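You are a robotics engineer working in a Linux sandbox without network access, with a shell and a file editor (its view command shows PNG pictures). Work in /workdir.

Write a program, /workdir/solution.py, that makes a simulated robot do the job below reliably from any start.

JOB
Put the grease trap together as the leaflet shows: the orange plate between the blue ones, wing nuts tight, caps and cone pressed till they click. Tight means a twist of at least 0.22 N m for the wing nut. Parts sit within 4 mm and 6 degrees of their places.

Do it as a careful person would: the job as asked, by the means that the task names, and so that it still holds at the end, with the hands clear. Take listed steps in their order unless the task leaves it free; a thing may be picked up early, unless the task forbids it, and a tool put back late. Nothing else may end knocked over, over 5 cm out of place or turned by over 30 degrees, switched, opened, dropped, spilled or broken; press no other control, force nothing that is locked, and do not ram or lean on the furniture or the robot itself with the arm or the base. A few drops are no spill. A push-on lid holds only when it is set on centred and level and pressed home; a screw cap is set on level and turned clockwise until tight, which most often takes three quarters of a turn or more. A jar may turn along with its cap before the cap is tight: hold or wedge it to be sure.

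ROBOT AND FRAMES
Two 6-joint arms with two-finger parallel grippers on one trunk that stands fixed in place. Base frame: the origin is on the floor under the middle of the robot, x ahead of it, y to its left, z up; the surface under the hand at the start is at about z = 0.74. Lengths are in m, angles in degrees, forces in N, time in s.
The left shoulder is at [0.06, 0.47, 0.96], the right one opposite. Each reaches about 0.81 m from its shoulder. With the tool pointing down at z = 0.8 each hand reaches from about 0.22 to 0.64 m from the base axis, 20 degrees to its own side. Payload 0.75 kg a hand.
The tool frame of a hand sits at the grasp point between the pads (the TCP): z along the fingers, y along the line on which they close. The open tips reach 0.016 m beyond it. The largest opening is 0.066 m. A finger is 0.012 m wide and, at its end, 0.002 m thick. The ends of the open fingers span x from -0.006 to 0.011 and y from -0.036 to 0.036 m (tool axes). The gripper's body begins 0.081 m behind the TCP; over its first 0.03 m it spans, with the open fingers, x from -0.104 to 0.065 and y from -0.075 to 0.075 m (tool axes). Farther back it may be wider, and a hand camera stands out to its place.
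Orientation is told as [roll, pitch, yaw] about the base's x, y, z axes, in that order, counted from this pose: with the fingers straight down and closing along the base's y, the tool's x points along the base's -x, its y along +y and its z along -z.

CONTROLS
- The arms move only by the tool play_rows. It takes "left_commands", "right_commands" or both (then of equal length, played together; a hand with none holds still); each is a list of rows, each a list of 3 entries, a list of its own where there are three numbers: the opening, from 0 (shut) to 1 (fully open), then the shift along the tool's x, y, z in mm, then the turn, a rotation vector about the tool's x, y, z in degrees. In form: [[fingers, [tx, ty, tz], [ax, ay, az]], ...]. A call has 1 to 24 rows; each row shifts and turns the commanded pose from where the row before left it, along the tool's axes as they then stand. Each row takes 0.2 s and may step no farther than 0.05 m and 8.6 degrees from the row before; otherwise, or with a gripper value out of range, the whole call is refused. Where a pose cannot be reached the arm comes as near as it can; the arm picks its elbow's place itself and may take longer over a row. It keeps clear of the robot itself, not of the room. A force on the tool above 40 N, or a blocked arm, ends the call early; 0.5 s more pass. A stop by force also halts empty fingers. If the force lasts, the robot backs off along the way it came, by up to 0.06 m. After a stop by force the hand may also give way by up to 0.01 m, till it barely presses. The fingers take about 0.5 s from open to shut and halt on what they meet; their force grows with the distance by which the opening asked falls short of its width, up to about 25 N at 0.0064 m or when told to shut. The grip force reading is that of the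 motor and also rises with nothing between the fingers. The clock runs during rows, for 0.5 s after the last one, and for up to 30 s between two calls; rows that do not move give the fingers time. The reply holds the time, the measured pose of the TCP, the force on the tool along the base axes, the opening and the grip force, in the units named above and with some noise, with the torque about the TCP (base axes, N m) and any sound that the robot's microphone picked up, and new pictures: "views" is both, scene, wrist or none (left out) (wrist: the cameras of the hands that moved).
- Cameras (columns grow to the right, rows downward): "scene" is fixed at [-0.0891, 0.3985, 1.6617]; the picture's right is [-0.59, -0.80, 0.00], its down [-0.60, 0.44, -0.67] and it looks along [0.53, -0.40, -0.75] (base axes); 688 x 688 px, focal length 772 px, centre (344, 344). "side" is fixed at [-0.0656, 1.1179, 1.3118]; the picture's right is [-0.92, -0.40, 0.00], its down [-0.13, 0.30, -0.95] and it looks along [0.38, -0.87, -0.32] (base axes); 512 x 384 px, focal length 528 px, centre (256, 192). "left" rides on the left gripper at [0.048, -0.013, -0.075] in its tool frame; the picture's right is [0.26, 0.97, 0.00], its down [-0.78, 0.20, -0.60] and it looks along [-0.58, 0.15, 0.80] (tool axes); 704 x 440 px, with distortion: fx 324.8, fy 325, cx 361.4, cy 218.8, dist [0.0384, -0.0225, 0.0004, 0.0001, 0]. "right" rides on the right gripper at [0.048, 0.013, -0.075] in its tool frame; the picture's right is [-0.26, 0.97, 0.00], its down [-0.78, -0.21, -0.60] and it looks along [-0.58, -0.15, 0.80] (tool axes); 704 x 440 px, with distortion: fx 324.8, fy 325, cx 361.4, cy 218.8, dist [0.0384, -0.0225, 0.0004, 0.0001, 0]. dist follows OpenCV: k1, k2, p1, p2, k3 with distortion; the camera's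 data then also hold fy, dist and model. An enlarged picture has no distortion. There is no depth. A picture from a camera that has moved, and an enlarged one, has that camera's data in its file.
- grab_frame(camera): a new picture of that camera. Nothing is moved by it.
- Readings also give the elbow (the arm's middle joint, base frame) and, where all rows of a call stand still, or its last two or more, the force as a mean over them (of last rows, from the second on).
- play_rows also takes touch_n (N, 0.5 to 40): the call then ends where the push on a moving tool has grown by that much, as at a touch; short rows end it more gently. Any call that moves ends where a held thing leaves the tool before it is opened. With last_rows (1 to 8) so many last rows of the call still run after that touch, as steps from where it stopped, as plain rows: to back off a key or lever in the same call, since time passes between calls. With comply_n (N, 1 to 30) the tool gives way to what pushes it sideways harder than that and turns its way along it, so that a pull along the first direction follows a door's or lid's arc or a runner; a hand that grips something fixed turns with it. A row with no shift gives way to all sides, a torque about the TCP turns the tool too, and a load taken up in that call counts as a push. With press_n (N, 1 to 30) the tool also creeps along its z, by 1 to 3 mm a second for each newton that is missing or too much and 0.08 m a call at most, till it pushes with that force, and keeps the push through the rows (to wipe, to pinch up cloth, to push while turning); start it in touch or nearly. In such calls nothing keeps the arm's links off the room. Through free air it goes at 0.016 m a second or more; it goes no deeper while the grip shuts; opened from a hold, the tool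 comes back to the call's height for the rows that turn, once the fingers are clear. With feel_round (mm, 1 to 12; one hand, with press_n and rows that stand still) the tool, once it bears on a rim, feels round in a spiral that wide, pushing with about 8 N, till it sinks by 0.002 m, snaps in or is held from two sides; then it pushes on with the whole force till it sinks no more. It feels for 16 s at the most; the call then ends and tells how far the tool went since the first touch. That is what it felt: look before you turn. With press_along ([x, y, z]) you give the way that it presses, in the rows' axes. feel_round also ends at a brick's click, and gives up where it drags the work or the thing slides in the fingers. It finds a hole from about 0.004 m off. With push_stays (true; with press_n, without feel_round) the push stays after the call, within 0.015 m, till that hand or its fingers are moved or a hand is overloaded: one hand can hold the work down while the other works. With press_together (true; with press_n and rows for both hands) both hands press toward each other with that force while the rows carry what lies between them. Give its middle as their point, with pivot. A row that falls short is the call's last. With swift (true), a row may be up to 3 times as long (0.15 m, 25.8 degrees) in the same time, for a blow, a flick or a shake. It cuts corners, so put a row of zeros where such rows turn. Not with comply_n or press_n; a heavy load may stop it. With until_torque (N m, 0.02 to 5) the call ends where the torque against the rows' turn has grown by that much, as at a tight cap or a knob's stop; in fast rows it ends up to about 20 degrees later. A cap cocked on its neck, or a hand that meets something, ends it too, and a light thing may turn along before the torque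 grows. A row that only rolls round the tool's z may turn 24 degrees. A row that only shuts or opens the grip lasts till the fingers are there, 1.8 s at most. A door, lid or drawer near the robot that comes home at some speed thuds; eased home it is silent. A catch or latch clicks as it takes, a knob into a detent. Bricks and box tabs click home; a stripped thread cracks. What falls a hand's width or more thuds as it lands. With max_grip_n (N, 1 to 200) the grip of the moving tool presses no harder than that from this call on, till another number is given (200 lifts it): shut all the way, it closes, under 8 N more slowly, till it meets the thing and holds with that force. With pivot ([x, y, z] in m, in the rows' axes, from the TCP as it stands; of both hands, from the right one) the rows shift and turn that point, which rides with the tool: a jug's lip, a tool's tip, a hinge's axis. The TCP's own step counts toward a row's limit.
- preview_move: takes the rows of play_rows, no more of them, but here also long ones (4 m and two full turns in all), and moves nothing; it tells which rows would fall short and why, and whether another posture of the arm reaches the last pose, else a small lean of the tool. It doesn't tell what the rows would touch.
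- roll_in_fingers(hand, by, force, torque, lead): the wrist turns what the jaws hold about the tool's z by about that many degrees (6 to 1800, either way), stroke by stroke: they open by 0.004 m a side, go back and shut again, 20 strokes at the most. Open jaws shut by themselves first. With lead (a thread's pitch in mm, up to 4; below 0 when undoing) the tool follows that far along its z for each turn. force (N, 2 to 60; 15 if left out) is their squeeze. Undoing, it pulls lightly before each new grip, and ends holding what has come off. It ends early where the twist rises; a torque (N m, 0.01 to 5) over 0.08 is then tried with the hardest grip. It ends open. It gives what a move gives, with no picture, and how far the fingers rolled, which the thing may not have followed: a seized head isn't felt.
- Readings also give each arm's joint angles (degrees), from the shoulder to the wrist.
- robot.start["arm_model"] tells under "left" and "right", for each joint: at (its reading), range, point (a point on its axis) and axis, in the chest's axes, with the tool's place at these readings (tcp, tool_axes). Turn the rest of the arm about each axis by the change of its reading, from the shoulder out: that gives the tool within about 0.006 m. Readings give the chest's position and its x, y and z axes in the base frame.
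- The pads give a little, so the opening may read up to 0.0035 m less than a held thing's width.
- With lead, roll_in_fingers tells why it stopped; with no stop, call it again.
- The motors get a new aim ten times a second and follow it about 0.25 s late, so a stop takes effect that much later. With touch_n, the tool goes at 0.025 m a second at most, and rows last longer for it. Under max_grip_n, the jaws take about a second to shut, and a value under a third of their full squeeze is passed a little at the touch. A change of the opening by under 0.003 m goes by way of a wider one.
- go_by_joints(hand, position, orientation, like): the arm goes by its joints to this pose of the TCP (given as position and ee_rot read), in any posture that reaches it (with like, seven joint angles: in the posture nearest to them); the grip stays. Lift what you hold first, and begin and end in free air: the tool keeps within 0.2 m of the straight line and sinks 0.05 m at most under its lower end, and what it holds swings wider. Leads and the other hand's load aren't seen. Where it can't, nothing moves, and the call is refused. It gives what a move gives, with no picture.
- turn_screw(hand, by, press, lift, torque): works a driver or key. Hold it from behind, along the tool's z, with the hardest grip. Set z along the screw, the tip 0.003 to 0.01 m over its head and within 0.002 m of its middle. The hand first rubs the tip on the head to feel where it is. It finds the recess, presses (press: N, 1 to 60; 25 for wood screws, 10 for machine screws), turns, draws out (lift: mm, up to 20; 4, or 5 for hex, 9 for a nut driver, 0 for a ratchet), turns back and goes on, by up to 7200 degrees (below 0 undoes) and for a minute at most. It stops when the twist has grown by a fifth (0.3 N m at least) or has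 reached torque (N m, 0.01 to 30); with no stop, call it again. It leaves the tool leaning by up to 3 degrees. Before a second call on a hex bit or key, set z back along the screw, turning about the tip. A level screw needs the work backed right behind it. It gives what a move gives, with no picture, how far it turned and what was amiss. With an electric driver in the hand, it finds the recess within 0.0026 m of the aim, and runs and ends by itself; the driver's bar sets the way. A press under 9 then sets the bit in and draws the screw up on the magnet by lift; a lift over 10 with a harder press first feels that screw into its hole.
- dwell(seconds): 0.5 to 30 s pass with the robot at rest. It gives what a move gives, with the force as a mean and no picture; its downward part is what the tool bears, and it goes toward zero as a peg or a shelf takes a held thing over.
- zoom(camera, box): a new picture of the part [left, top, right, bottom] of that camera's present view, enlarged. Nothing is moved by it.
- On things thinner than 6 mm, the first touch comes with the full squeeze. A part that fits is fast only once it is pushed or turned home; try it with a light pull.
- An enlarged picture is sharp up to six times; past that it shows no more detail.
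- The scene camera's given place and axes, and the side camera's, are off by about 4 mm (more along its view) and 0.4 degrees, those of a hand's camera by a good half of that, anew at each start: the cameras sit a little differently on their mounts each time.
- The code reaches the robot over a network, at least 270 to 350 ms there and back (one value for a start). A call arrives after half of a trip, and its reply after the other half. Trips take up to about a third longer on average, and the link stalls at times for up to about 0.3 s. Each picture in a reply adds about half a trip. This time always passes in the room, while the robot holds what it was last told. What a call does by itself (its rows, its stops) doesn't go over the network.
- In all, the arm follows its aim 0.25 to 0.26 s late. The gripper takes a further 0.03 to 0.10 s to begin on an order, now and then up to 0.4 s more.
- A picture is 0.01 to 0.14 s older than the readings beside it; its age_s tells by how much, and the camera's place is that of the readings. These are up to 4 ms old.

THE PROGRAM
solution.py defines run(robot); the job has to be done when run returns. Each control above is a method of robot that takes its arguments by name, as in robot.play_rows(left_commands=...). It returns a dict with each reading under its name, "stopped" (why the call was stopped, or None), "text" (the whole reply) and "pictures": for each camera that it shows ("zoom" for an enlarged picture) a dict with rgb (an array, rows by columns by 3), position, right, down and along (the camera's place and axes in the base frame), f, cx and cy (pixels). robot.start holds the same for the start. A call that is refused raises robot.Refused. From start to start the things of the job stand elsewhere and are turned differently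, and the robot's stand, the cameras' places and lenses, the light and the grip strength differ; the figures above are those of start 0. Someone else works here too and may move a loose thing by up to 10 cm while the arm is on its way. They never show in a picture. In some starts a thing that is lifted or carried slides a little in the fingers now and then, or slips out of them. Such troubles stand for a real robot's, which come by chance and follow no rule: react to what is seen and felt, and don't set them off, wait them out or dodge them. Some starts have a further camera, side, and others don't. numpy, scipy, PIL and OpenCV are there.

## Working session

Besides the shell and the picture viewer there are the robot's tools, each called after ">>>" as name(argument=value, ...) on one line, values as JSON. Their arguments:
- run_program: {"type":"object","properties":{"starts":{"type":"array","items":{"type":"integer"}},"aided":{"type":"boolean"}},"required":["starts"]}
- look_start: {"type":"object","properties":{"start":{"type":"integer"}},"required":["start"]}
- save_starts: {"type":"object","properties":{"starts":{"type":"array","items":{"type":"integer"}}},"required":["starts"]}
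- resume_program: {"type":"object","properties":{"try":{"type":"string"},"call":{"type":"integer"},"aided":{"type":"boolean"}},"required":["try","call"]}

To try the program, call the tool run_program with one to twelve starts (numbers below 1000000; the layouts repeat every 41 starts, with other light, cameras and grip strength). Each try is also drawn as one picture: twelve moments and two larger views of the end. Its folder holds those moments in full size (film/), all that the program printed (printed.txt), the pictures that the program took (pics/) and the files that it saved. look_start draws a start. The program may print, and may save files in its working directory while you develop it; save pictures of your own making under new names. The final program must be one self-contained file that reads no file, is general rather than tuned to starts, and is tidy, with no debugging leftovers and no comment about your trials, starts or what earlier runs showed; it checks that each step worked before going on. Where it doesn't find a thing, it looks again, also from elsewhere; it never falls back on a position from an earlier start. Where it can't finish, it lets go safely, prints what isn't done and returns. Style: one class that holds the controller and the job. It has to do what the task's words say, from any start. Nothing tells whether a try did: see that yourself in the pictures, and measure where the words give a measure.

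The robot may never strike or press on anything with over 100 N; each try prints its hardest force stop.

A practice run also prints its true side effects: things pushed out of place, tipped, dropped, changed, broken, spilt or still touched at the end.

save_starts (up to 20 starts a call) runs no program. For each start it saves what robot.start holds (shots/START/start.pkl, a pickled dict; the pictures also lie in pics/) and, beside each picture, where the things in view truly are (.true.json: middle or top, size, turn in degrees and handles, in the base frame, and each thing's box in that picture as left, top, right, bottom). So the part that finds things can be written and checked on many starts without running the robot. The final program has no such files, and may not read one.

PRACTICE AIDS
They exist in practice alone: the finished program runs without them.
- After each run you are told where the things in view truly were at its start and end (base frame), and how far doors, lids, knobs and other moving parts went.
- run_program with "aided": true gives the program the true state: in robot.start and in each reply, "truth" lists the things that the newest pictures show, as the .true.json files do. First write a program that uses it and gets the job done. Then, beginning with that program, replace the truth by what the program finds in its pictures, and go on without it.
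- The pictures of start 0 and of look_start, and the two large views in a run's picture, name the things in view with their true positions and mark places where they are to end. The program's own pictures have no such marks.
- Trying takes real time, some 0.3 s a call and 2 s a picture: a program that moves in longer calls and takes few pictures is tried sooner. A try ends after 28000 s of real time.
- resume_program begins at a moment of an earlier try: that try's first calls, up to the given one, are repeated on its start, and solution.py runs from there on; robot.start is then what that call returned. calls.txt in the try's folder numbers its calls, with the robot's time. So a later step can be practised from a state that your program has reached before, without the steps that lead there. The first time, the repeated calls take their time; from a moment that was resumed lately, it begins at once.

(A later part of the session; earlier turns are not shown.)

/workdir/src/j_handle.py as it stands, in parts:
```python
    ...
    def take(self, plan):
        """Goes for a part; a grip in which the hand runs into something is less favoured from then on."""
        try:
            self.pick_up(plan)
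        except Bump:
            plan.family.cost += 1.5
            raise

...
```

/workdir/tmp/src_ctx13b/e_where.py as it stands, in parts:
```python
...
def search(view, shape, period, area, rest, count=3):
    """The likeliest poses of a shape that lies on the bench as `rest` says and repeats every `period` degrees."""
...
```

```bash
cd /workdir; sed -n 511,720p runs/045_start91/log.txt | cut -c1-170 | grep -v "picture" | head -170
```

```text
[357 t662 r1064] TAKE pipe left tilt 28 cost 5.1
[359 t674 r1075]  drive l 42 to [0.43 0.31 0.88] miss [3.28 0.32 2.07] [ 0.1 -0.5 -0.2] F [-1.   0.4  2.1] op 65.8 {'rest': 2}
[360 t674 r1077]    tank       ok  m0.73 n265 s2 step [0.49 0.5  1.81] [-0.17  0.1   0.08] 
[360 t674 r1077]    rack       ok  m0.84 n251 s6 step [-0.11 -1.42 -0.23] [ 0.1  -0.07  0.13] 
[360 t674 r1077]    pipe       ok  m0.65 n277 s5 step [ 0.44 -0.78 -0.61] [0.04 0.06 0.28] 
[361 t676 r1079]  drive l  3 to [0.43 0.31 0.85] miss [ 2.9  -0.23  1.26] [-0.1 -0.4  0.1] F [ 1.1 -0.4  2.8] op 50.2 
[362 t678 r1081]  drive l  1 to [0.43 0.31 0.85] miss [-0.39  0.77 -1.01] [0.  0.2 0.1] F [ 8.2 -1.9 -1.5] op 50.2 
[363 t679 r1083]  drive l  2 to [0.43 0.31 0.83] miss [ 0.32 -0.06  0.11] [-0.   0.1  0.1] F [2.1 0.1 2.8] op 50.2 
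[364 t681 r1085]  opening 0 [30.8]
[365 t683 r1089]  drive l  4 to [0.43 0.31 0.86] miss [-1.68  0.77 -2.66] [ 0.3 -0.  -0.5] F [ 0.7 -0.5 -6.9] op 30.8 {'rest': 2}
[366 t683 r1091]    rack       ok  m0.83 n286 s2 step [-0.13 -0.22  0.02] [ 0.21 -0.07  0.12] 
[366 t683 r1091]    tank       ok  m0.72 n147 s7 step [0.23 0.52 2.11] [-0.34  0.06 -0.04] 
[366 t683 r1091]    pipe       ok  m0.66 n331 s1 step [-0.06 -0.59  0.24] [ 0.76 -0.53 -0.04] 
[366 t683 r1091] INSERT pipe
[368 t691 r1105]  drive l 27 to [ 0.38 -0.07  0.96] miss [-4.32  0.87 -5.87] [0.3 0.9 0.2] F [ 6.9 -7.4  2.6] op 30.8 {'rest': 2}
[369 t691 r1108]    lid        ok  m0.93 n142 s1 step [ 0.88  0.78 -0.85] [ 0.16 -0.13  0.01] 
[369 t691 r1108]    tank       ok  m0.82 n103 s7 step [ 1.04 -1.91 -1.61] [-0.   -0.07  0.1 ] 
[369 t691 r1108]    pipe       ok  m0.68 n327 s0 step [ 0.09  0.07 -0.07] [ 0.07 -0.07 -0.17] 
[370 t695 r1113]  drive l  9 to [ 0.38 -0.07  0.87] miss [ 0.79 -1.66  1.9 ] [-0.3 -0.3  0.2] F [ 1.9 -2.2  3.4] op 30.8 
[371 t696 r1115]  drive l  1 to [ 0.38 -0.07  0.87] miss [-0.22 -1.26  1.4 ] [-0.3 -0.1 -0.5] F [ 4.1 -5.9 -1. ] op 30.8 
[372 t696 r1117]    tank       ok  m0.71 n110 s15 step [-0.29 -0.88  0.52] [-0.1  -0.17  0.11] 
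[373 t696 r1120]    tank       ok  m0.78 n129 s4 step [ 0.29 -0.07  1.78] [ 0.26  0.   -0.  ] 
[373 t696 r1120]    pipe       ok  m0.72 n312 s2 step [-0.14  0.09  0.05] [-0.05  0.17 -0.35] 
[374 t699 r1123]  drive l  1 to [ 0.38 -0.07  0.87] miss [0.86 1.18 0.87] [ 0.2 -0.2  0.1] F [ 6.5 -7.9 -2. ] op 30.8 
[375 t700 r1125]  drive l  1 to [ 0.38 -0.07  0.87] miss [ 0.35 -0.04 -0.02] [0.  0.1 0.2] F [-4.8  6.5  0.5] op 30.8 
[376 t702 r1127]  drive l  1 to [ 0.38 -0.07  0.86] miss [-0.25 -0.06 -1.  ] [0.1 0.4 0.2] F [-0.2  0.9  1.7] op 30.8 
[377 t703 r1129]  drive l  1 to [ 0.38 -0.07  0.86] miss [ 0.67 -0.17 -1.01] [ 0.1 -0.1 -0.1] F [ 6.  -8.5 -3.5] op 30.8 
[378 t704 r1131]  drive l  1 to [ 0.38 -0.07  0.86] miss [ 0.15  0.32 -1.22] [-0.2 -0.3 -0.1] F [ 10.9 -14.9  -3.4] op 30.8 
[379 t706 r1133]  drive l  1 to [ 0.38 -0.07  0.86] miss [ 0.49 -0.17  1.6 ] [0.1 0.  0.1] F [-7.8 11.  -1.3] op 30.8 
[380 t707 r1135]  drive l  1 to [ 0.38 -0.07  0.86] miss [ 0.29  0.31 -1.3 ] [ 0.1 -0.   0. ] F [  9.1 -12.1  -1.9] op 30.8 
[381 t708 r1137]  drive l  1 to [ 0.38 -0.07  0.86] miss [ 0.29  0.31 -1.  ] [ 0.1 -0.   0. ] F [ 5.7 -7.5 -3.3] op 30.8 
[382 t727 r1182]   !! play_rows None {'the left tool went since the first touch': [0.0004, -0.0002, -0.0004]}
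[382 t727 r1182] PRESS 9 height 20.7 clicked set() [ 3.4  -5.9  10.2  -0.09 -0.07 -0.05]
[384 t728 r1188]    pipe       ok  m0.69 n307 s15 step [-0.13  0.22  0.18] [ 0.69  0.25 -0.09] 
[384 t728 r1188]    tank       ok  m0.73 n77 s3 step [ 0.14 -0.9  -0.73] [-0.28 -0.03  0.04] 
[385 t728 r1191]    tank       ok  m0.71 n107 s3 step [-0.07 -0.36  0.2 ] [-0.04 -0.13  0.09] 
[386 t728 r1194]    tank       ok  m0.71 n70 s2 step [-0.03 -0.56 -0.43] [-0.12 -0.17  0.04] 
[386 t728 r1194]    pipe       ok  m0.69 n313 s7 step [-0.06  0.12  0.15] [ 0.41  0.15 -0.13] 
[387 t732 r1197]  drive l  1 to [ 0.38 -0.08  0.87] miss [-1.02 -2.67  3.6 ] [-0.3  0.5  0.3] F [ 1.  -1.3 -5.1] op 30.7 {'free': False}
[388 t733 r1199]  drive l  1 to [ 0.38 -0.07  0.87] miss [-1.02 -1.72  0.2 ] [-0.1  0.5  0.3] F [  7.7 -10.6  -5.1] op 30.7 
[389 t735 r1202]  drive l  1 to [ 0.38 -0.07  0.87] miss [-1.31 -0.44  0.99] [-0.1  0.  -0.5] F [  9.7 -15.4  -2.2] op 30.7 
[390 t735 r1205]    tank       ok  m0.72 n112 s3 step [0.01 0.05 0.23] [-0.07 -0.15 -0.02] 
[391 t735 r1208]    tank       ok  m0.72 n96 s5 step [0.89 1.04 0.34] [-0.01 -0.24 -0.22] 
[391 t735 r1208]    pipe       ok  m0.64 n307 s4 step [-0.09  0.17  0.1 ] [ 0.27  0.17 -0.16] 
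[392 t737 r1211]  drive l  1 to [ 0.38 -0.07  0.87] miss [-0.39 -0.97  0.94] [-0.2  0.   0.2] F [  9.3 -15.   -2.9] op 30.7 
[393 t739 r1213]  drive l  1 to [ 0.38 -0.07  0.87] miss [ 0.63  1.22 -0.35] [0.1 0.2 0.2] F [-3.9  6.8  0. ] op 30.7 
[394 t740 r1217]  drive l  1 to [ 0.38 -0.07  0.86] miss [1.34 1.21 1.25] [0.1 0.  0.3] F [-4.8  8.6  0.8] op 30.7 
[395 t741 r1220]  drive l  1 to [ 0.38 -0.07  0.86] miss [-0.05 -0.98 -0.55] [ 0.1 -0.1 -0. ] F [-6.7 11.6  1.8] op 30.7 
[396 t742 r1222]  drive l  1 to [ 0.38 -0.07  0.86] miss [-0.05 -0.89  0.95] [-0.1 -0.2 -0.4] F [ 10.6 -14.6  -2.8] op 30.7 
[397 t744 r1225]  drive l  1 to [ 0.38 -0.07  0.86] miss [ 0.05 -0.9   1.25] [-0.2 -0.1 -0.2] F [ 5.4 -7.7 -1.7] op 30.7 
[398 t745 r1228]  drive l  1 to [ 0.38 -0.07  0.86] miss [ 0.17  0.11 -0.25] [0.1 0.1 0.2] F [ 4.6 -7.2 -0.9] op 30.7 
[399 t764 r1278]   !! play_rows None {'the left tool went since the first touch': [0.0006, -0.0002, -0.0001]}
[399 t764 r1278] PRESS 9 height 20.8 clicked set() [ 4.5  -7.4  10.2  -0.05 -0.24  0.09]
[401 t765 r1284]    pipe       ok  m0.76 n292 s2 step [0.09 0.24 0.09] [ 0.16 -0.04  0.06] 
[401 t765 r1284]    tank       ok  m0.74 n76 s1 step [ 0.03 -0.1  -0.29] [-0.16 -0.04 -0.  ] 
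[402 t765 r1287]    tank       ok  m0.73 n105 s1 step [-0.01 -0.04  0.08] [-0.05 -0.08  0.05] 
[403 t765 r1291]    tank       ok  m0.71 n76 s0 step [-0.09 -0.01 -0.12] [-0.08  0.09 -0.01] 
[403 t765 r1291]    pipe       ok  m0.76 n291 s2 step [0.08 0.2  0.08] [ 0.13 -0.04 -0.07] 
[404 t768 r1295]  drive l  2 to [ 0.38 -0.08  0.87] miss [ 0.03  0.31 -0.76] [ 0.2 -0.2 -0. ] F [ 0.5 -1.1 -6.2] op 30.0 {'free': False}
[405 t770 r1299]  drive l  1 to [ 0.38 -0.07  0.87] miss [ 1.32  0.2  -0.42] [-0.2  0.1  0.1] F [-1.8  2.3 -4. ] op 30.0 
[406 t770 r1301]    tank       ok  m0.71 n112 s2 step [0.01 0.02 0.2 ] [-0.07 -0.11 -0.03] 
[407 t770 r1305]    tank       ok  m0.74 n114 s3 step [ 0.85  0.21 -0.21] [-0.1   0.07 -0.37] 
[407 t770 r1305]    pipe       ok  m0.69 n306 s1 step [0.05 0.23 0.09] [ 0.08 -0.01 -0.04] 
[408 t772 r1308]  drive l  1 to [ 0.38 -0.08  0.87] miss [-0.28  1.62 -0.62] [ 0.3 -0.1 -0. ] F [ 6.4 -8.3 -0.7] op 30.0 
[409 t774 r1311]  drive l  1 to [ 0.38 -0.08  0.87] miss [ 0.02 -0.49  3.27] [-0.1 -0.1 -0. ] F [-7.5  9.9  1. ] op 30.0 
[410 t775 r1314]  drive l  1 to [ 0.38 -0.08  0.86] miss [-0.38 -0.5   0.97] [-0.2 -0.1 -0. ] F [ 1.6 -1.1  2.4] op 30.0 
[411 t776 r1317]  drive l  1 to [ 0.38 -0.08  0.86] miss [-0.27 -1.3  -0.31] [-0.   0.3 -0.3] F [-7.8 11.4 -0.3] op 30.0 
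[412 t778 r1319]  drive l  1 to [ 0.38 -0.08  0.86] miss [ 0.68  0.81 -2.42] [ 0.4 -0.1  0.1] F [ 7.7 -9.5 -4.1] op 30.0 
[413 t779 r1322]  drive l  1 to [ 0.38 -0.08  0.86] miss [ 0.88  0.71 -1.92] [ 0.4 -0.1  0.2] F [ 4.7 -7.  -4.6] op 30.0 
[414 t780 r1324]  drive l  1 to [ 0.38 -0.08  0.86] miss [-0.43 -0.91  1.96] [-0.6  0.1  0.2] F [  7.8 -11.6  -4.8] op 30.0 
[415 t782 r1327]  drive l  1 to [ 0.38 -0.08  0.86] miss [ 0.09 -1.2   2.37] [-0.3  0.  -0.1] F [-8.5 10.8 -0.3] op 30.0 
[416 t800 r1379]   !! play_rows None {'the left tool went since the first touch': [-0.0005, 0.0001, -0.0002]}
[416 t800 r1379] PRESS 9 height 20.7 clicked set() [ 2.5  -1.    8.8  -0.12 -0.22  0.04]
[418 t801 r1384]    pipe       ok  m0.76 n293 s1 step [0.08 0.1  0.05] [ 0.02 -0.08 -0.08] 
[418 t801 r1384]    tank       ok  m0.69 n68 s1 step [ 0.12 -0.67 -0.21] [-0.02  0.03  0.08] 
[419 t801 r1388]    tank       ok  m0.71 n111 s2 step [ 0.   -0.02  0.19] [-0.08 -0.1  -0.03] 
[420 t801 r1392]    tank       ok  m0.69 n70 s1 step [-0.09  0.45 -0.15] [-0.11  0.08  0.05] 
[420 t801 r1392]    pipe       ok  m0.76 n294 s1 step [0.07 0.1  0.05] [ 0.02 -0.06 -0.07] 
[421 t804 r1395]  drive l  2 to [ 0.38 -0.08  0.87] miss [-0.24  0.11 -0.95] [ 0.3 -0.2 -0.1] F [ 0.4 -1.8 -5.8] op 29.9 {'free': False}
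[421 t804 r1395] SETBACK the pipe doesn't go into its place
[422 t806 r1398] CHECKPOINT setback
[422 t806 r1398] RECOVER
[423 t807 r1400] INSERT pipe
[424 t810 r1406]  drive l  8 to [ 0.38 -0.07  0.96] miss [ 1.01  0.9  -1.06] [ 0.2 -0.7  0. ] F [ 1.4 -2.1 -6. ] op 29.9 {'rest': 2}
[425 t810 r1409]    lid        ok  m0.89 n158 s1 step [ 0.59  1.38 -1.36] [ 0.21 -0.01  0.1 ] 
[425 t810 r1410]    tank       ok  m0.84 n111 s22 step [ 0.05 -3.16 -1.73] [ 0.06 -0.07  0.09] 
[425 t810 r1410]    pipe       ok  m0.67 n308 s0 step [0.29 0.34 0.12] [ 0.15 -0.42 -0.12] 
[426 t814 r1417]  drive l 10 to [ 0.38 -0.08  0.87] miss [-3.29 -1.51 -3.23] [ 0.   0.8 -0.1] F [-4.4  6.3  1.5] op 29.9 
[427 t816 r1420]  drive l  1 to [ 0.38 -0.08  0.87] miss [ 0.16 -0.15 -1.78] [ 0.3 -0.   0.1] F [ 4.7 -8.1 -4.6] op 29.9 
[428 t816 r1422]    tank       ok  m0.71 n111 s2 step [-0.05  0.21  0.14] [-0.07 -0.09  0.03] 
[429 t816 r1425]    tank       ok  m0.67 n98 s8 step [-0.3   0.41  2.38] [0.42 0.18 0.25] 
[429 t816 r1425]    pipe       ok  m0.70 n299 s0 step [-0.06  0.03  0.02] [-0.01  0.05 -0.09] 
[430 t818 r1428]  drive l  1 to [ 0.38 -0.08  0.87] miss [ 0.06 -0.24  2.51] [-0.4 -0.3 -0.1] F [ 10.3 -13.8  -3.7] op 29.9 
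[431 t820 r1431]  drive l  1 to [ 0.38 -0.08  0.87] miss [0.07 0.04 2.23] [-0.3 -0.1  0. ] F [-6.1  9.5  0.8] op 29.9 
[432 t821 r1434]  drive l  1 to [ 0.38 -0.08  0.86] miss [ 1.37 -1.7   1.34] [-0.3 -0.1  0.1] F [-8.7 11.8  0.1] op 29.9 
[433 t822 r1436]  drive l  1 to [ 0.38 -0.08  0.86] miss [ 0.89 -0.4   0.26] [0.2 0.1 0. ] F [ 10.5 -12.5  -2.3] op 29.9 
[434 t823 r1438]  drive l  1 to [ 0.38 -0.08  0.86] miss [-0.2   1.   -1.83] [0.5 0.2 0. ] F [ 11.1 -14.5  -2.9] op 29.9 
[435 t825 r1440]  drive l  1 to [ 0.38 -0.08  0.86] miss [-0.2   0.69 -1.43] [ 0.4  0.2 -0. ] F [ 11.1 -13.1  -2.3] op 29.9 
[436 t826 r1443]  drive l  1 to [ 0.38 -0.08  0.86] miss [-0.43  0.05 -0.14] [-0.3 -0.1 -0.2] F [ 10.1 -15.   -3. ] op 29.9 
[437 t845 r1491]   !! play_rows None {'the left tool went since the first touch': [0.0002, 0.0006, -0.0001]}
[437 t845 r1491] PRESS 9 height 20.7 clicked set() [-4.7   6.8   6.2  -0.38 -0.18  0.09]
[439 t846 r1496]    pipe       ok  m0.73 n290 s10 step [ 0.01  0.03 -0.05] [ 0.58  0.04 -0.17] 
[439 t846 r1496]    tank       ok  m0.70 n74 s1 step [-0.1  -0.31  0.45] [0.07 0.09 0.08] 
[440 t846 r1499]    tank       ok  m0.72 n110 s2 step [0.   0.08 0.12] [-0.08 -0.11  0.02] 
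[441 t846 r1502]    tank       ok  m0.74 n72 s0 step [ 0.03 -0.29 -0.11] [-0.03 -0.07  0.03] 
[441 t846 r1502]    pipe       ok  m0.73 n292 s4 step [ 0.04 -0.01 -0.03] [ 0.33  0.01 -0.12] 
[442 t850 r1506]  drive l  2 to [ 0.38 -0.08  0.87] miss [-0.73  0.14 -0.48] [-0.1  0.   0.1] F [ 1.1 -2.5 -5.5] op 29.9 {'free': False}
[443 t851 r1509]  drive l  2 to [ 0.38 -0.08  0.87] miss [0.48 1.13 1.26] [ 0.  -0.2 -0. ] F [-8.1 10.8 -0.1] op 29.9 
[444 t851 r1511]    tank       ok  m0.70 n113 s1 step [-0.05  0.09  0.15] [-0.06 -0.07 -0.01] 
[445 t851 r1513]    tank       ok  m0.72 n122 s16 step [ 1.66  0.53 -1.03] [-0.48  0.26 -0.73] 
[445 t851 r1513]    pipe       ok  m0.65 n303 s2 step [-0.03  0.09 -0.02] [ 0.19  0.08 -0.14] 
[446 t854 r1517]  drive l  1 to [ 0.38 -0.08  0.87] miss [-0.53  0.09  0.64] [-0.2 -0.   0.3] F [ 1.2 -1.4  3. ] op 29.9 
[447 t855 r1520]  drive l  1 to [ 0.38 -0.08  0.87] miss [-0.   -1.31  0.75] [-0.   0.1  0.1] F [-9.2 11.4 -0.7] op 29.9 
[448 t857 r1522]  drive l  1 to [ 0.38 -0.08  0.86] miss [-0.29 -0.42  0.76] [ 0.2  0.1 -0.2] F [ 6.1 -9.7 -0.2] op 29.9 
[449 t876 r1565]   !! play_rows None {'the left tool went since the first touch': [0.0004, 0.0001, -0.0001]}
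[449 t876 r1565] PRESS 9 height 20.9 clicked set() [-0.4  -0.3   9.7  -0.13  0.05 -0.16]
[451 t876 r1569]    pipe       ok  m0.68 n287 s28 step [ 0.11 -0.06 -0.16] [ 0.72  0.02 -0.  ] 
[451 t876 r1569]    tank       ok  m0.76 n72 s4 step [-0.41  0.72  0.72] [ 0.14  0.2  -0.02] 
[452 t876 r1571]    tank       ok  m0.71 n110 s2 step [-0.03 -0.02  0.14] [-0.08 -0.08  0.04] 
[453 t876 r1573]    tank       ok  m0.77 n73 s1 step [-0.21  0.19  0.37] [ 0.12  0.09 -0.01] 
[453 t876 r1574]    pipe       ok  m0.70 n288 s20 step [ 0.12 -0.07 -0.14] [ 0.58 -0.01 -0.03] 
[454 t880 r1577]  drive l  2 to [ 0.38 -0.08  0.87] miss [ 0.26 -0.26 -3.54] [ 0.2 -0.   0.1] F [ 3.1 -3.8 -5.7] op 29.9 {'free': False}
[455 t882 r1579]  drive l  2 to [ 0.38 -0.07  0.87] miss [ 0.48  0.26 -3.2 ] [-0.  -0.2 -0.2] F [ 2.2 -2.6 -5.4] op 29.9 
[456 t882 r1581]    tank       ok  m0.71 n113 s1 step [-0.    0.    0.17] [-0.05 -0.06  0.01] 
[457 t882 r1583]    tank       ok  m0.77 n101 s10 step [ 1.35 -0.16 -0.71] [-0.32  0.24 -0.58] 
[457 t882 r1583]    pipe       ok  m0.68 n295 s12 step [ 0.08  0.   -0.11] [ 0.44  0.06 -0.03] 
[458 t885 r1586]  drive l  1 to [ 0.38 -0.07  0.87] miss [-0.42  0.33  0.17] [0.1 0.  0.2] F [  8.4 -13.   -2.7] op 29.9 
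[459 t886 r1588]  drive l  1 to [ 0.38 -0.07  0.87] miss [0.47 0.51 0.68] [-0.1  0.1 -0. ] F [-6.8  9.3  0.9] op 29.9 
[460 t887 r1591]  drive l  1 to [ 0.38 -0.07  0.86] miss [ 0.08  0.2  -0.21] [-0.2  0.1 -0.1] F [ 1.5 -1.1  2.5] op 29.9 
[461 t906 r1634]   !! play_rows None {'the left tool went since the first touch': [0.0003, 0.0002, 0.0001]}
[461 t906 r1634] PRESS 9 height -0.8 clicked set() [-9.1  10.1   9.5  -0.01 -0.07  0.13]
[463 t908 r1639]    pipe       ok  m0.96 n61 s7 step [-0.16  0.21 -0.48] [0.06 0.01 0.01] 
[463 t908 r1639]    tank       ok  m0.77 n121 s26 step [ 0.42  2.66 -2.75] [-0.99 -0.31 -0.28] WIDE 
[463 t908 r1639] RESTS 0.3
[464 t910 r1643]  drive l  1 to [ 0.38 -0.08  0.84] miss [-1.24  0.44  0.48] [-0.   0.1 -0. ] F [-4.3  6.  -0.5] op 29.9 {'free': False, 'push': None}
[465 t912 r1646]  opening 44.0 [44.0]
[466 t914 r1648]  drive l  4 to [ 0.38 -0.08  0.86] miss [ 1.3   0.51 -1.55] [ 0.5 -0.1 -0.2] F [ 1.5 -0.7 -5.2] op 44.0 
[467 t916 r1650]  drive l  3 to [ 0.38 -0.08  0.89] miss [ 1.18  0.39 -0.41] [-0.4 -0.2  0.1] F [ 1.3 -2.1 -5.4] op 66.0 {'rest': 2}
[468 t916 r1652]    tank       ok  m0.72 n180 s10 step [ 0.41 -2.79  0.52] [ 0.15 -0.52  0.37] 
[468 t916 r1652]    lid        ok  m0.77 n131 s24 step [ 1.33  2.65 -3.56] [0.42 0.27 0.37] 
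[468 t916 r1652]    pipe       ok  m0.87 n224 s9 step [-0.68  0.42 -1.08] [0.93 0.06 0.01] 
[469 t918 r1654] CHECKPOINT pipe
[469 t918 r1654] TAKE cap right tilt 10 cost 0.6
[471 t929 r1665]  drive l 40 to [0.14 0.65 0.96] miss [ 2.73 -0.32  3.92] [ 0.6 -0.7  0. ] F [2.8 5.2 1.6] op 66.0 {'rest': 2}
[472 t934 r1670]  drive r 18 to [ 0.41 -0.22  0.81] miss [-2.4   0.2  -4.61] [ 0.1  0.7 -0.6] F [-6.5 -3.3  1.1] op 65.4 {'rest': 2}
[473 t934 r1671]    lid        ok  m0.86 n394 s6 step [0.19 1.49 1.18] [-0.42 -0.34  0.33] 
[473 t934 r1671]    cap        ok  m0.82 n76 s1 step [0.36 0.36 0.3 ] [ 0.04  0.07 -0.11] 
[473 t934 r1672]    vent       ok  m0.90 n94 s19 step [ 0.83 -1.04 -1.62] [-0.23  0.68 -0.81] 
[474 t936 r1673]  drive r  3 to [ 0.41 -0.22  0.78] miss [-0.95 -1.63 -0.8 ] [-0.4  0.3  0.1] F [-4.7 -4.   3.1] op 54.7 
[475 t937 r1674]  drive r  1 to [ 0.41 -0.22  0.78] miss [ 0.38 -0.07 -0.57] [-0.3 -0.2  0.1] F [ 1.7  0.8 -3.5] op 54.7 
[476 t939 r1676]  drive r  2 to [ 0.41 -0.22  0.76] miss [-0.71  1.38 -0.08] [ 0.2  0.1 -0.1] F [1.8 1.5 3.6] op 54.7 
[477 t940 r1677]  drive r  1 to [ 0.41 -0.22  0.76] miss [-0.62  0.55 -0.2 ] [-0.1  0.   0.1] F [-3.2 -1.4 -2.6] op 54.7 
[478 t942 r1679]  opening 0 [39.7]
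[479 t944 r1682]  drive r  5 to [ 0.41 -0.22  0.8 ] miss [ 1.05 -0.34 -1.07] [-0.  -0.2  0.1] F [ 1.5  1.  -6.2] op 39.7 {'rest': 2}
[480 t944 r1684]    lid        ok  m0.88 n303 s4 step [0.26 0.82 1.31] [-0.44 -0.15  0.09] 
[480 t944 r1684]    cap        ok  m0.89 n86 s2 step [ 0.47 -0.88 -0.99] [-0.92 -1.21  0.48] 
[480 t944 r1684] INSERT cap
[482 t955 r1701]  drive r 34 to [ 0.38 -0.07  0.89] miss [-1.01 -0.86 -3.35] [-1.3  0.5  0.1] F [2.3 2.2 3.3] op 39.7 {'rest': 2}
[483 t955 r1703]    tank       ok  m0.76 n154 s11 step [-1.48 -0.64 -0.49] [ 0.16 -0.74  0.78] 
[483 t955 r1703]    pipe       BAD m0.77 n19 s6 step [ 0.2  -0.96 -0.16] [ 0.03 -0.01 -0.02] 
[483 t955 r1703]    cap        ok  m0.95 n73 s1 step [-0.02  0.11  0.34] [ 0.14 -0.09  0.25] 
[484 t955 r1706]    tank       ok  m0.76 n180 s5 step [0.   0.42 0.26] [-0.09 -0.11  0.21] 
[484 t955 r1706]    pipe       ok  m0.86 n181 s13 step [ 0.94  0.78 -0.52] [-0.02  0.16  0.16] 
[484 t955 r1706]    cap        ok  m0.93 n30 s2 step [-0.33  0.23 -0.36] [ 0.01 -0.18 -0.07] 
[485 t955 r1708]    tank       ok  m0.78 n153 s3 step [0.09 0.21 0.02] [ 0.19 -0.12 -0.06] 
[485 t955 r1708]    cap        ok  m0.96 n72 s1 step [ 0.04 -0.07  0.27] [0.   0.02 0.19] 
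[486 t959 r1711]  drive r  3 to [ 0.38 -0.07  0.86] miss [-0.6   1.41  1.46] [ 0.2 -0.   0. ] F [-0.1  1.7  3.4] op 39.7 
[487 t959 r1713]    tank       ok  m0.76 n166 s4 step [-0.09 -0.15  0.29] [-0.03 -0.11  0.09] 
[487 t959 r1713]    pipe       ok  m0.69 n72 s2 step [ 0.17  0.09 -0.12] [-0.12  0.14  0.12] 
[487 t959 r1713]    cap        BAD m0.92 n26 s2 step [-0.82 -0.25  0.03] [ 0.08 -0.14 -0.  ] 
```

```bash
cd /workdir; cat > tmp/t49.py <<'E'
import glob,re,sys
rows=[]
for f in sorted(glob.glob('runs/0*_start*/log.txt')):
    s=int(re.search(r'start(\d+)',f).group(1))
    if s<62: continue
    cur=None; take={}; out={}
    for l in open(f):
        m=re.search(r'TAKE (.*?) (left|right) tilt (\d+)',l)
        if m: take[m.group(1)]=m.group(2)[0]+m.group(3)
        m=re.search(r'INSERT (.*)',l)
        if m: cur=m.group(1).strip(); out.setdefault(cur,[])
        m=re.search(r'PRESS (\S+) height (\S+)',l)
        if m and cur: out[cur].append(m.group(2))
    print(f[5:16],'pipe',take.get('pipe'),out.get('pipe'),{k:v for k,v in out.items() if k!='pipe' and len(v)>1})
E
python tmp/t49.py; R=runs/045_start91; grep -n "picture" $R/log.txt | sed -n '/\[37[0-9] /p;/\[38[0-9] /p;/\[46[0-9] /p' | cut -c1-80
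```

```text
034_start62 pipe l49 None {}
034_start63 pipe r10 ['-0.4'] {}
035_start64 pipe r10 ['-0.6'] {}
035_start65 pipe l28 ['18.8', '-2.1'] {}
037_start68 pipe l28 ['21.0', '20.7', '-0.5'] {}
037_start69 pipe r10 None {}
037_start70 pipe l28 ['-3.1', '-2.6'] {}
037_start71 pipe l28 ['20.0', '-0.5', '-1.0'] {}
038_start69 pipe r10 None {}
039_start68 pipe l28 ['-0.7'] {}
040_start68 pipe l28 None {}
041_start68 pipe None None {}
042_start72 pipe l28 ['-2.0'] {}
042_start73 pipe r10 ['-1.2'] {'nut out': ['13.4', '8.4']}
042_start74 pipe r10 ['-4.8'] {}
042_start75 pipe r10 ['10.7', '-4.8'] {}
043_start76 pipe r0 ['12.5', '9.9', '-1.1'] {}
043_start77 pipe l28 ['19.9', '-1.4'] {}
043_start78 pipe r10 ['-6.3'] {}
043_start79 pipe r10 ['-3.3'] {}
043_start80 pipe r10 ['-2.1'] {}
043_start81 pipe l28 ['20.7', '-0.7'] {}
043_start82 pipe r10 ['-0.7'] {}
043_start83 pipe r10 ['-3.6'] {}
044_start78 pipe None None {}
045_start84 pipe r10 ['-1.0'] {}
045_start85 pipe r10 ['16.7', '-2.9'] {}
045_start86 pipe r10 ['-1.3'] {}
045_start87 pipe r10 ['-1.4'] {}
045_start88 pipe r10 ['-2.1'] {}
045_start89 pipe r10 ['-0.4'] {}
045_start90 pipe r10 ['15.1', '-1.2'] {}
045_start91 pipe l28 ['20.7', '20.8', '20.7', '20.7', '20.9', '-0.8'] {}
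045_start92 pipe None None {}
045_start93 pipe l28 ['19.8', '-0.6'] {}
534:[372 t696 r1117] picture v070_scene.jpg
536:[373 t696 r1120] picture v071_left.jpg
549:[384 t728 r1188] picture v072_left.jpg
552:[385 t728 r1191] picture v073_scene.jpg
554:[386 t728 r1194] picture v074_left.jpg
673:[463 t908 r1638] picture v098_left.jpg
681:[468 t916 r1652] picture v099_left.jpg
```

```bash
cd /workdir; sed -n 1,215p src/f_plan.py
```

```text
# ---------------------------------------------------------------- grips and seats (mm)

PAD = np.array([0.0035, 0, 0.01])
TIPS = BLADE[4:]
GRIP_ERROR = spread([0.001, 0.0004, 0.001], [0.7, 2.0, 0.7])
SLIDE, MISFIT = spread([0.003, 0.0005, 0.003], [1, 6, 1]), spread([0.003, 0.003, 0.005], 3)
JOLT, NUDGE = spread([0.002, 0.002, 0], [0, 0, 1]), spread([0.005, 0.005, 0], [0, 0, 4])
SEAT_ERROR = spread([0.0006, 0.0015, 0.0004], [0.3, 0.8, 0.5])
SET_ERROR = spread([0.003, 0.003, 0.00015], [0.1, 0.1, 3])
STROKE_ERROR, HUB_SLIP = spread([0, 0, 0.0006], [0, 0, 2]), spread([0.001, 0.001, 0.002], [0, 0, 20])
GAP_TO_TAKE, GAP_TO_LEAVE, SHALLOW_DROP = 0.007, 0.004, 0.045
TILTS = (0, 10, 20, 28, 35, 42, 49, -10, -20, -28, -35)
ROUND, ALONG_X, ALONG_Y = range(0, 360, 15), (0, 180), (90, 270)
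IN_END, OUT_END = -1, 1


def grip_at(tips, azimuth, tilt, back=0):
    """The tool's pose for pads that close on a part's upright axis, or `back` of it, with the tips that low."""
    height = tips + 6.5 * math.cos(math.radians(tilt)) + 5.5 * abs(math.sin(math.radians(tilt)))
    return frame(rz(azimuth) @ [-back, 0, height] / 1000, attitude(azimuth, tilt)) @ frame(-PAD)


def grips(width, tips, azimuths, back=0, cost=0.0, alike=True, deep=0, span=0):
    """Families of grips, one for each tilt; the part's symmetry makes the members of a family alike.

    The fingers go on by `deep` along their own length, past something as wide as `span`.
    """
    return [Record(width=width / 1000, span=max(span, width) / 1000, cost=cost, shallow=False,
                   grips=[grip_at(tips, a, t, back * np.sign(t)) @ frame([0, 0, deep / 1000]) for a in group])
            for t in TILTS for group in ([azimuths] if alike else [[a] for a in azimuths])]


def pinches(width, height, azimuths, tilts, depth=8, span=0):
    """Families of grips for a part that lies, at this height of its axis and with the tips so deep beyond that."""
    def pinch(azimuth, tilt):
        back = 6.5 * abs(math.sin(math.radians(tilt))) + 5.5 * abs(math.cos(math.radians(tilt))) - depth
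        return frame(rz(azimuth) @ [-back * np.sign(tilt), 0, height] / 1000, attitude(azimuth, tilt)) @ frame(-PAD)

    return [Record(width=width / 1000, span=max(span, width) / 1000, cost=1.0, shallow=depth < 0,
                   grips=[pinch(a, sense * t) for a in azimuths]) for t in tilts for sense in (1, -1)]


def squared_up(place, grip):
    """A part's place in the hand once the pads have centred and turned it."""
    place = twist(np.r_[0, 0, 0, np.cross(place[:3, :3] @ grip[:3, 1], [0, 1, 0])], PAD) @ place
    return shifted(place, [0, -apply(place @ grip, PAD)[1], 0])


def kind(families, spare, rise, entry, gate, home=3, turns=(0,), press=(), clicks=False):
    """A part's grips, those for moving it only, the ways it may be stood and the forces (N) that feel it in.

    It is free `rise` over the bench and `entry` over its seat; `gate` over its seat it begins to engage,
    and under `home` it is in, but for the click if it has one.
    """
    return Record(families=families, spare=spare, turns=turns, press=press, clicks=clicks,
                  rise=rise / 1000, entry=entry / 1000, gate=gate / 1000, home=home / 1000)


def cap_kind(width, entry, gate):
    return kind(grips(width, 3.5, ROUND), pinches(width, 6, ROUND, (90, 132, 138)), 35, entry, gate, 4.5,
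                press=(9, 15), clicks=True)


PLATE = kind(grips(12, 88, ALONG_Y) + grips(12, 88, ALONG_Y, 11, 0.4) + grips(12, 94.5, ALONG_Y, 11, 1.0)
             + pinches(42, 96, ALONG_X, (54, 48, 42), -4),
             pinches(42, 96, ALONG_X, (90, 70), -4), 60, 122, 109.3, turns=())
ROLLED = [np.add(ALONG_Y, turn) for turn in sorted(range(-18, 19, 6), key=abs)]
WING_PINCHES = [family for azimuths in ROLLED for family in pinches(41.6, 17, azimuths, (39, 52, 90), 6, 46)
                + pinches(41.6, 13, azimuths, (128, 140), 6, 46)]
KINDS = {"baffle": PLATE, "weir": PLATE, "cap": cap_kind(40.8, 50, 12), "vent": cap_kind(35.6, 28, 11.5),
         "basket": kind(grips(12.4, 45, ALONG_X) + grips(12.4, 53, ALONG_X, cost=0.7), [],
                        30, 87, 74.8, turns=range(0, 180, 30)),
         "pipe": kind(grips(35, 63, ROUND, deep=12, span=39.2) + grips(31, 74, ROUND, cost=3.0, span=36),
                      pinches(31, 50, ROUND, (45, 90)) + pinches(31, 16, ROUND, (135,)),
                      30, 122, 21.3, press=(9, 15)),
         "lid": kind(grips(16, 10, ALONG_X, alike=False), [], 30, 32, 18.8, turns=range(0, 360, 30)),
         "nut": kind(grips(19, 2.5, ALONG_X), grips(41.6, 9, ALONG_Y, cost=1.5) + WING_PINCHES,
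                     35, 28, 14, 11.3, range(0, 180, 15), (5,)),
         "cone": kind(grips(51, 31, ROUND, span=52), pinches(52, 46, ROUND, (80,)) + pinches(31.8, 11, ROUND, (128,)),
                      30, 30, 16, 4.5, press=(9, 15), clicks=True)}
NUT_GRIP = grip_at(4.5, 0, 0) @ frame([0.002, 0, 0])
NUT_OPENING, NUT_HOVER, NUT_PITCH, SNUG, TIGHT = 0.044, 0.04, 0.00125, 0.165, 0.5
PUSHES = (6, 10, 14, 18, 22, 26)


def seat(host, x, z, end, turns=(0,), tilt=55):
    """A part's place on its host, the end of the tank whose hand fits it, and how far that hand may lean."""
    return Record(host=host, end=end, tilt=tilt, places=[frame([x / 1000, 0, z / 1000], rz(turn)) for turn in turns])


SEATS = {"basket": seat("tank", INLET, LEDGE, IN_END),
         "baffle in": seat("tank", SLOTS["baffle in"], FLOOR, IN_END),
         "baffle out": seat("tank", SLOTS["baffle out"], FLOOR, IN_END),
         "weir": seat("tank", SLOTS["weir"], FLOOR, IN_END),
         "pipe": seat("tank", SOCKET, FLOOR, OUT_END),
         "cap": seat("pipe", 0, 73, OUT_END),
         "lid": seat("tank", 0, RIM, OUT_END),
         "nut in": seat("tank", -STUD, RIM + LID, IN_END, range(0, 180, 15), tilt=5),
         "nut out": seat("tank", STUD, RIM + LID, OUT_END, range(0, 180, 15), tilt=5),
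         "cone": seat("lid", INLET, LID, OUT_END),
         "vent": seat("lid", SOCKET, LID, OUT_END)}


def kind_of(name):
    return KINDS[sort_of(name)]


def hand_at(end, tank):
    return "left" if tank[1, 0] * end > 0 else "right"


def seats_of(name, layout):
    return [layout[SEATS[name].host] @ place for place in SEATS[name].places]


def built_up_to(name, layout):
    """The layout with all that precedes this part exactly in its seat; what is there already keeps its heading."""
    layout = dict(layout)
    for earlier in list(SEATS)[:list(SEATS).index(name)]:
        place = seats_of(earlier, layout)[0]
        offset = inv(place) @ layout.get(earlier, place)
        layout[earlier] = place @ frame(axes=rz(heading(offset))) if distance(offset, UPRIGHT) < 0.01 else place
    return layout


def without(layout, *names):
    return {name: pose for name, pose in layout.items() if name not in names}


# ---------------------------------------------------------------- room for the arms

FAR, STAND_FRONT, STAND_TOP, OVER_ALL = 0.03, 0.175, 0.85, 0.99
SURE_COST, MOST_COST = 8.0, 11.0


@lru_cache(None)
def hand_cloud(hand, millimetres):
    """Points on a hand with this opening, and the margin that each is to keep."""
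    pieces = finger_pieces(millimetres / 1000) + body_pieces(hand)
    points = np.vstack([surface(piece, ConvexHull(piece).simplices, 0.005 if k < 2 else 0.012)
                        for k, piece in enumerate(pieces)])
    return points, np.clip(0.0027 - 0.04 * points[:, 2], 0.002, 0.008)


def gap_to(layout, points, margins, gap=FAR):
    """By how much points clear the things, beyond their margins."""
    margins = np.broadcast_to(margins, len(points))
    low, high = points.min(0) - FAR, points.max(0) + FAR
    for name, pose in layout.items():
        shape = shape_of(name)
        if np.linalg.norm(pose[:3, 3] - np.clip(pose[:3, 3], low, high)) > math.hypot(shape.radius, shape.high[2]):
            continue
        local = apply(inv(pose), points)
        near = np.flatnonzero(np.abs(local - np.clip(local, shape.low, shape.high)).max(1) - margins < gap)
        if len(near):
            gap = min(gap, np.min(shape.tree.query(local[near], distance_upper_bound=FAR)[0] - margins[near]))
    return gap


def clearance(layout, hand, tool, opening, load=()):
    """The gap that a hand, its forearm and the points that it carries leave to the bench, stand and things."""
    points, margins = hand_cloud(hand, round(opening * 1000))
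    points, margins = apply(tool, np.vstack([points, *load])), np.r_[margins, [0.002] * sum(map(len, load))]
    gap = min(FAR, np.min(points[:, 2] - BENCH - margins) + 0.008,
              np.min(np.maximum(points[:, 0] - STAND_FRONT, points[:, 2] - STAND_TOP) - margins))
    if np.min(points[:, 2] - BENCH - margins) < -0.0005:
        return -FAR
    arm = chain(hand, joints_for(hand, tool))
    forearm = np.linspace(arm.points[2], arm.points[4], 16) - [0, 0, 0.04]
    return gap_to(layout, forearm, 0.0, gap_to(layout, points, margins, gap))


def strain(hand, tool):
    """How awkward a pose is for the arm; infinite where it can't take it."""
    reach = np.linalg.norm(wrist_of(hand, tool))
    if reach > REACH or tool[2, 2] > -0.55:
        return math.inf
    q = joints_for(hand, tool)
    slack = travel_left(q)
    if slack < 0:
        return math.inf
    return ((max(reach - 0.55, 0) / 0.04) ** 2 + (max(15 - slack, 0) / 15) ** 2 + (q[3] / 70) ** 2
            + 0.3 * (q[5] / 100) ** 2 + (max(35 - q[4], 0) / 20) ** 2 + 3 * (1 + tool[2, 2]))


def crowding(gap):
    return 1.5 * max(1 - gap / 0.008, 0) ** 2 if gap > 0 else math.inf


def wide_for(width):
    return min(width + 2 * GAP_TO_TAKE, WIDEST)


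def best_grip(layout, hand, poses, grips, opening, rise, limit):
    """The best way to have a part at one of these poses in one of these grips, if it costs under the limit."""
    best, options = None, []
    for pose in poses:
        for grip in grips:
            tool = pose @ grip
            cost = strain(hand, lifted(tool, rise))
            if cost < limit:
                options.append(Record(cost=max(cost, strain(hand, tool)), tool=tool, grip=grip))
    for option in sorted(options, key=lambda o: o.cost):
        if option.cost >= limit:
            break
        cost = option.cost + crowding(clearance(layout, hand, option.tool, opening))
        if cost < limit and all(clearance(layout, hand, drawn_in(hand, lifted(option.tool, up)), opening) > 0
                                for up in (0.036, 0.018, 0.055, 0.075, 0.009, 0.027)):
            best, limit, option.cost = option, cost, cost
    return best


def plan_transfer(layout, name, hand, goals, seated=False, enough=0.5):
    """One grip in which the hand can both take the part and set it down at one of the goals, or None.
```

```bash
cd /workdir; cat > tmp/t50.py <<'E'
import glob,re,sys
for f in sorted(glob.glob('runs/0*_start*/log.txt')):
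    cur=None; take={}; went=None
    for l in open(f):
        m=re.search(r'TAKE (.*?) (left|right) tilt (\d+)',l)
        if m: take[m.group(1)]=m.group(2)[0]+m.group(3)
        m=re.search(r'INSERT (.*)',l)
        if m: cur=m.group(1).strip()
        m=re.search(r"first touch': (\[.*?\])",l)
        if m: went=[round(1000*x,1) for x in eval(m.group(1))]
        m=re.search(r'PRESS (\S+) height (\S+)',l)
        if m and cur=='pipe': print(f[5:16],take.get('pipe'),m.group(1),m.group(2),went,l[l.rfind('['):].strip()); went=None
E
python tmp/t50.py | tail -70; R=runs/045_start91; python tmp/mm.py tmp/m.png 2 $R/v070_scene.jpg $R/v071_left.jpg $R/v072_left.jpg $R/v098_left.jpg; sed -n '/def pipe/,/^def /p' src/d_parts.py; grep -n "pipe\|SOCKET" src/d_parts.py
```

```text
031_start2/ r0 9 -3.6 [-0.2, -2.4, -3.1] [ 6.5   8.1  -0.9   0.13 -0.14  0.05]
031_start3/ r0 9 -1.1 [-0.2, 0.1, -20.4] [ 6.3   8.    0.8   0.03  0.06 -0.03]
032_start60 r10 9 -1.0 [0.2, 0.9, -19.7] [-5.1  -4.5  -0.6   0.19 -0.11 -0.06]
034_start63 r10 9 -0.4 [-0.6, 1.4, -19.4] [ 5.9   7.4   5.4  -0.16  0.22 -0.04]
035_start64 r10 9 -0.6 [0.1, 0.7, -18.4] [-0.4  -0.6   2.9   0.03 -0.1   0.02]
035_start65 l28 9 18.8 [0.8, -0.4, -1.4] [ 4.5  -6.2   9.2  -0.14  0.09 -0.03]
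035_start65 l28 9 -2.1 [-0.2, -1.0, -18.8] [ 0.7  -1.4   1.3  -0.01 -0.14  0.04]
037_start68 l28 9 21.0 [-1.3, 0.9, -0.4] [-4.3   6.    7.4  -0.24 -0.34  0.08]
037_start68 l28 9 20.7 [-1.8, 1.2, -0.3] [-5.3   5.9   7.7  -0.15 -0.39  0.05]
037_start68 l28 9 -0.5 [-0.4, -0.9, -19.0] [ 5.7  -6.6   4.9   0.42  0.15 -0.15]
037_start70 l28 9 -3.1 [1.2, -2.9, -1.9] [ 3.1  -6.7  12.5   0.25  0.28 -0.09]
037_start70 l28 15 -2.6 [-1.2, 5.3, -6.8] [ 5.4  -6.2   2.5   0.32  0.14 -0.11]
037_start71 l28 9 20.0 [2.1, -3.4, -0.6] [ 2.5  -2.8  13.1   0.35  0.54 -0.18]
037_start71 l28 9 -0.5 [0.1, -0.6, -20.1] [-1.    1.   -0.2   0.01 -0.13  0.09]
037_start71 l28 15 -1.0 [-2.3, 4.1, -0.7] [-5.6   6.9   9.2  -0.16 -0.08  0.13]
039_start68 l28 9 -0.7 [-0.3, -0.8, -19.7] [ 6.3  -7.4   4.8   0.28  0.21 -0.13]
042_start72 l28 9 -2.0 [0.4, 0.3, -0.5] [ 1.8  -2.4  13.    0.32  0.45 -0.05]
042_start73 r10 9 -1.2 [-0.5, 1.1, -19.6] [ 5.4   6.7   3.6  -0.09  0.23 -0.01]
042_start74 r10 9 -4.8 [1.6, -0.8, -3.1] [ 1.3   4.4   8.9   0.02 -0.01 -0.02]
042_start75 r10 9 10.7 [0.4, -0.7, -9.0] [ 3.8   6.1   3.5   0.    0.23 -0.04]
042_start75 r10 9 -4.8 [0.0, 1.7, -3.0] [ 5.9   8.7   9.   -0.03  0.38 -0.11]
043_start76 r0 9 12.5 [1.0, -0.1, -7.2] [-7.   -7.8  -1.5   0.19 -0.1  -0.05]
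043_start76 r0 15 9.9 [0.9, 0.6, -6.5] [-0.6   1.1   3.5   0.   -0.01 -0.01]
043_start76 r0 9 -1.1 [-1.4, -0.8, -21.2] [ 1.    2.    4.2   0.15  0.07 -0.01]
043_start77 l28 9 19.9 [0.5, -1.8, -0.8] [ 6.2  -5.3  12.2   0.19  0.1  -0.08]
043_start77 l28 9 -1.4 [0.4, 1.0, -20.8] [-3.5   4.6  -0.4  -0.08 -0.15  0.08]
043_start78 r10 9 -6.3 [-0.2, -1.0, -5.5] [-4.2  -7.5   9.9   0.25 -0.15  0.06]
043_start79 r10 9 -3.3 [-0.7, -1.4, -2.3] [-5.4  -5.5  10.    0.19 -0.05  0.03]
043_start80 r10 9 -2.1 [0.7, -0.5, -1.2] [ 1.1   1.5  10.7  -0.24  0.09  0.  ]
043_start81 l28 9 20.7 [0.8, 0.2, -0.6] [ 5.3  -5.1  12.3   0.36  0.13 -0.08]
043_start81 l28 9 -0.7 [-0.5, 0.1, -21.1] [ 0.8  -0.9   0.6   0.15 -0.07  0.06]
043_start82 r10 9 -0.7 [0.4, 1.0, -19.1] [ 5.6   9.5   4.4  -0.08  0.21 -0.02]
043_start83 r10 9 -3.6 [-0.3, -1.5, -2.1] [ 0.9   0.5  10.9   0.11  0.14  0.03]
045_start84 r10 9 -1.0 [-0.4, 1.3, -20.7] [ 0.2   1.4   4.2   0.1  -0.03  0.02]
045_start85 r10 9 16.7 [0.8, -1.1, -4.5] [-1.6   1.8   9.9  -0.03  0.1   0.04]
045_start85 r10 9 -2.9 [0.7, -0.3, -1.3] [-1.3   0.8   9.5   0.04  0.13  0.04]
045_start86 r10 9 -1.3 [-1.2, 0.5, -19.8] [ 4.1   4.7   4.3   0.    0.3  -0.06]
045_start87 r10 9 -1.4 [-0.7, -0.8, -18.6] [-1.3  -4.3   0.3   0.2  -0.09  0.  ]
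045_start88 r10 9 -2.1 [0.8, 1.6, -19.6] [5.7  8.1  2.6  0.12 0.08 0.01]
045_start89 r10 9 -0.4 [-0.8, 0.4, -20.4] [ 6.2   8.2   4.9  -0.1   0.25  0.  ]
045_start90 r10 9 15.1 [2.4, 2.1, -5.2] [-6.   -6.5  -0.5   0.1  -0.12  0.04]
045_start90 r10 9 -1.2 [-0.3, 1.0, -19.1] [-3.2  -2.9   0.4   0.18 -0.12  0.01]
045_start91 l28 9 20.7 [0.4, -0.2, -0.4] [ 3.4  -5.9  10.2  -0.09 -0.07 -0.05]
045_start91 l28 9 20.8 [0.6, -0.2, -0.1] [ 4.5  -7.4  10.2  -0.05 -0.24  0.09]
045_start91 l28 9 20.7 [-0.5, 0.1, -0.2] [ 2.5  -1.    8.8  -0.12 -0.22  0.04]
045_start91 l28 9 20.7 [0.2, 0.6, -0.1] [-4.7   6.8   6.2  -0.38 -0.18  0.09]
045_start91 l28 9 20.9 [0.4, 0.1, -0.1] [-0.4  -0.3   9.7  -0.13  0.05 -0.16]
045_start91 l28 9 -0.8 [0.3, 0.2, 0.1] [-9.1  10.1   9.5  -0.01 -0.07  0.13]
045_start93 l28 9 19.8 [0.5, 0.0, -0.6] [ 1.8  -3.9   9.2  -0.3   0.07  0.  ]
045_start93 l28 9 -0.6 [-2.2, -2.0, -20.7] [-4.2   7.1  -0.5  -0.22 -0.27  0.09]
4:RIM, FLOOR, LEDGE, STUD, SOCKET, INLET, LID = 118.2, 9, 43.5, 152, 98, -92.9, 4.8
12:              lathe([(21, FLOOR), (21, 30.3), (16.5, 30.3), (16.5, FLOOR + 0.3)], WHITE, SOCKET),
26:                lathe([(13.2, LID), (13.2, 16.2), (8.5, 16.2), (8.5, LID + 0.1)], GREEN, SOCKET),
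56:    "pipe": mesh(lathe([(14.6, 0), (15.5, 1.4), (15.5, 68.2), (19.6, 68.2), (19.6, 73), (15.5, 73), (15.5, 85.2),
```

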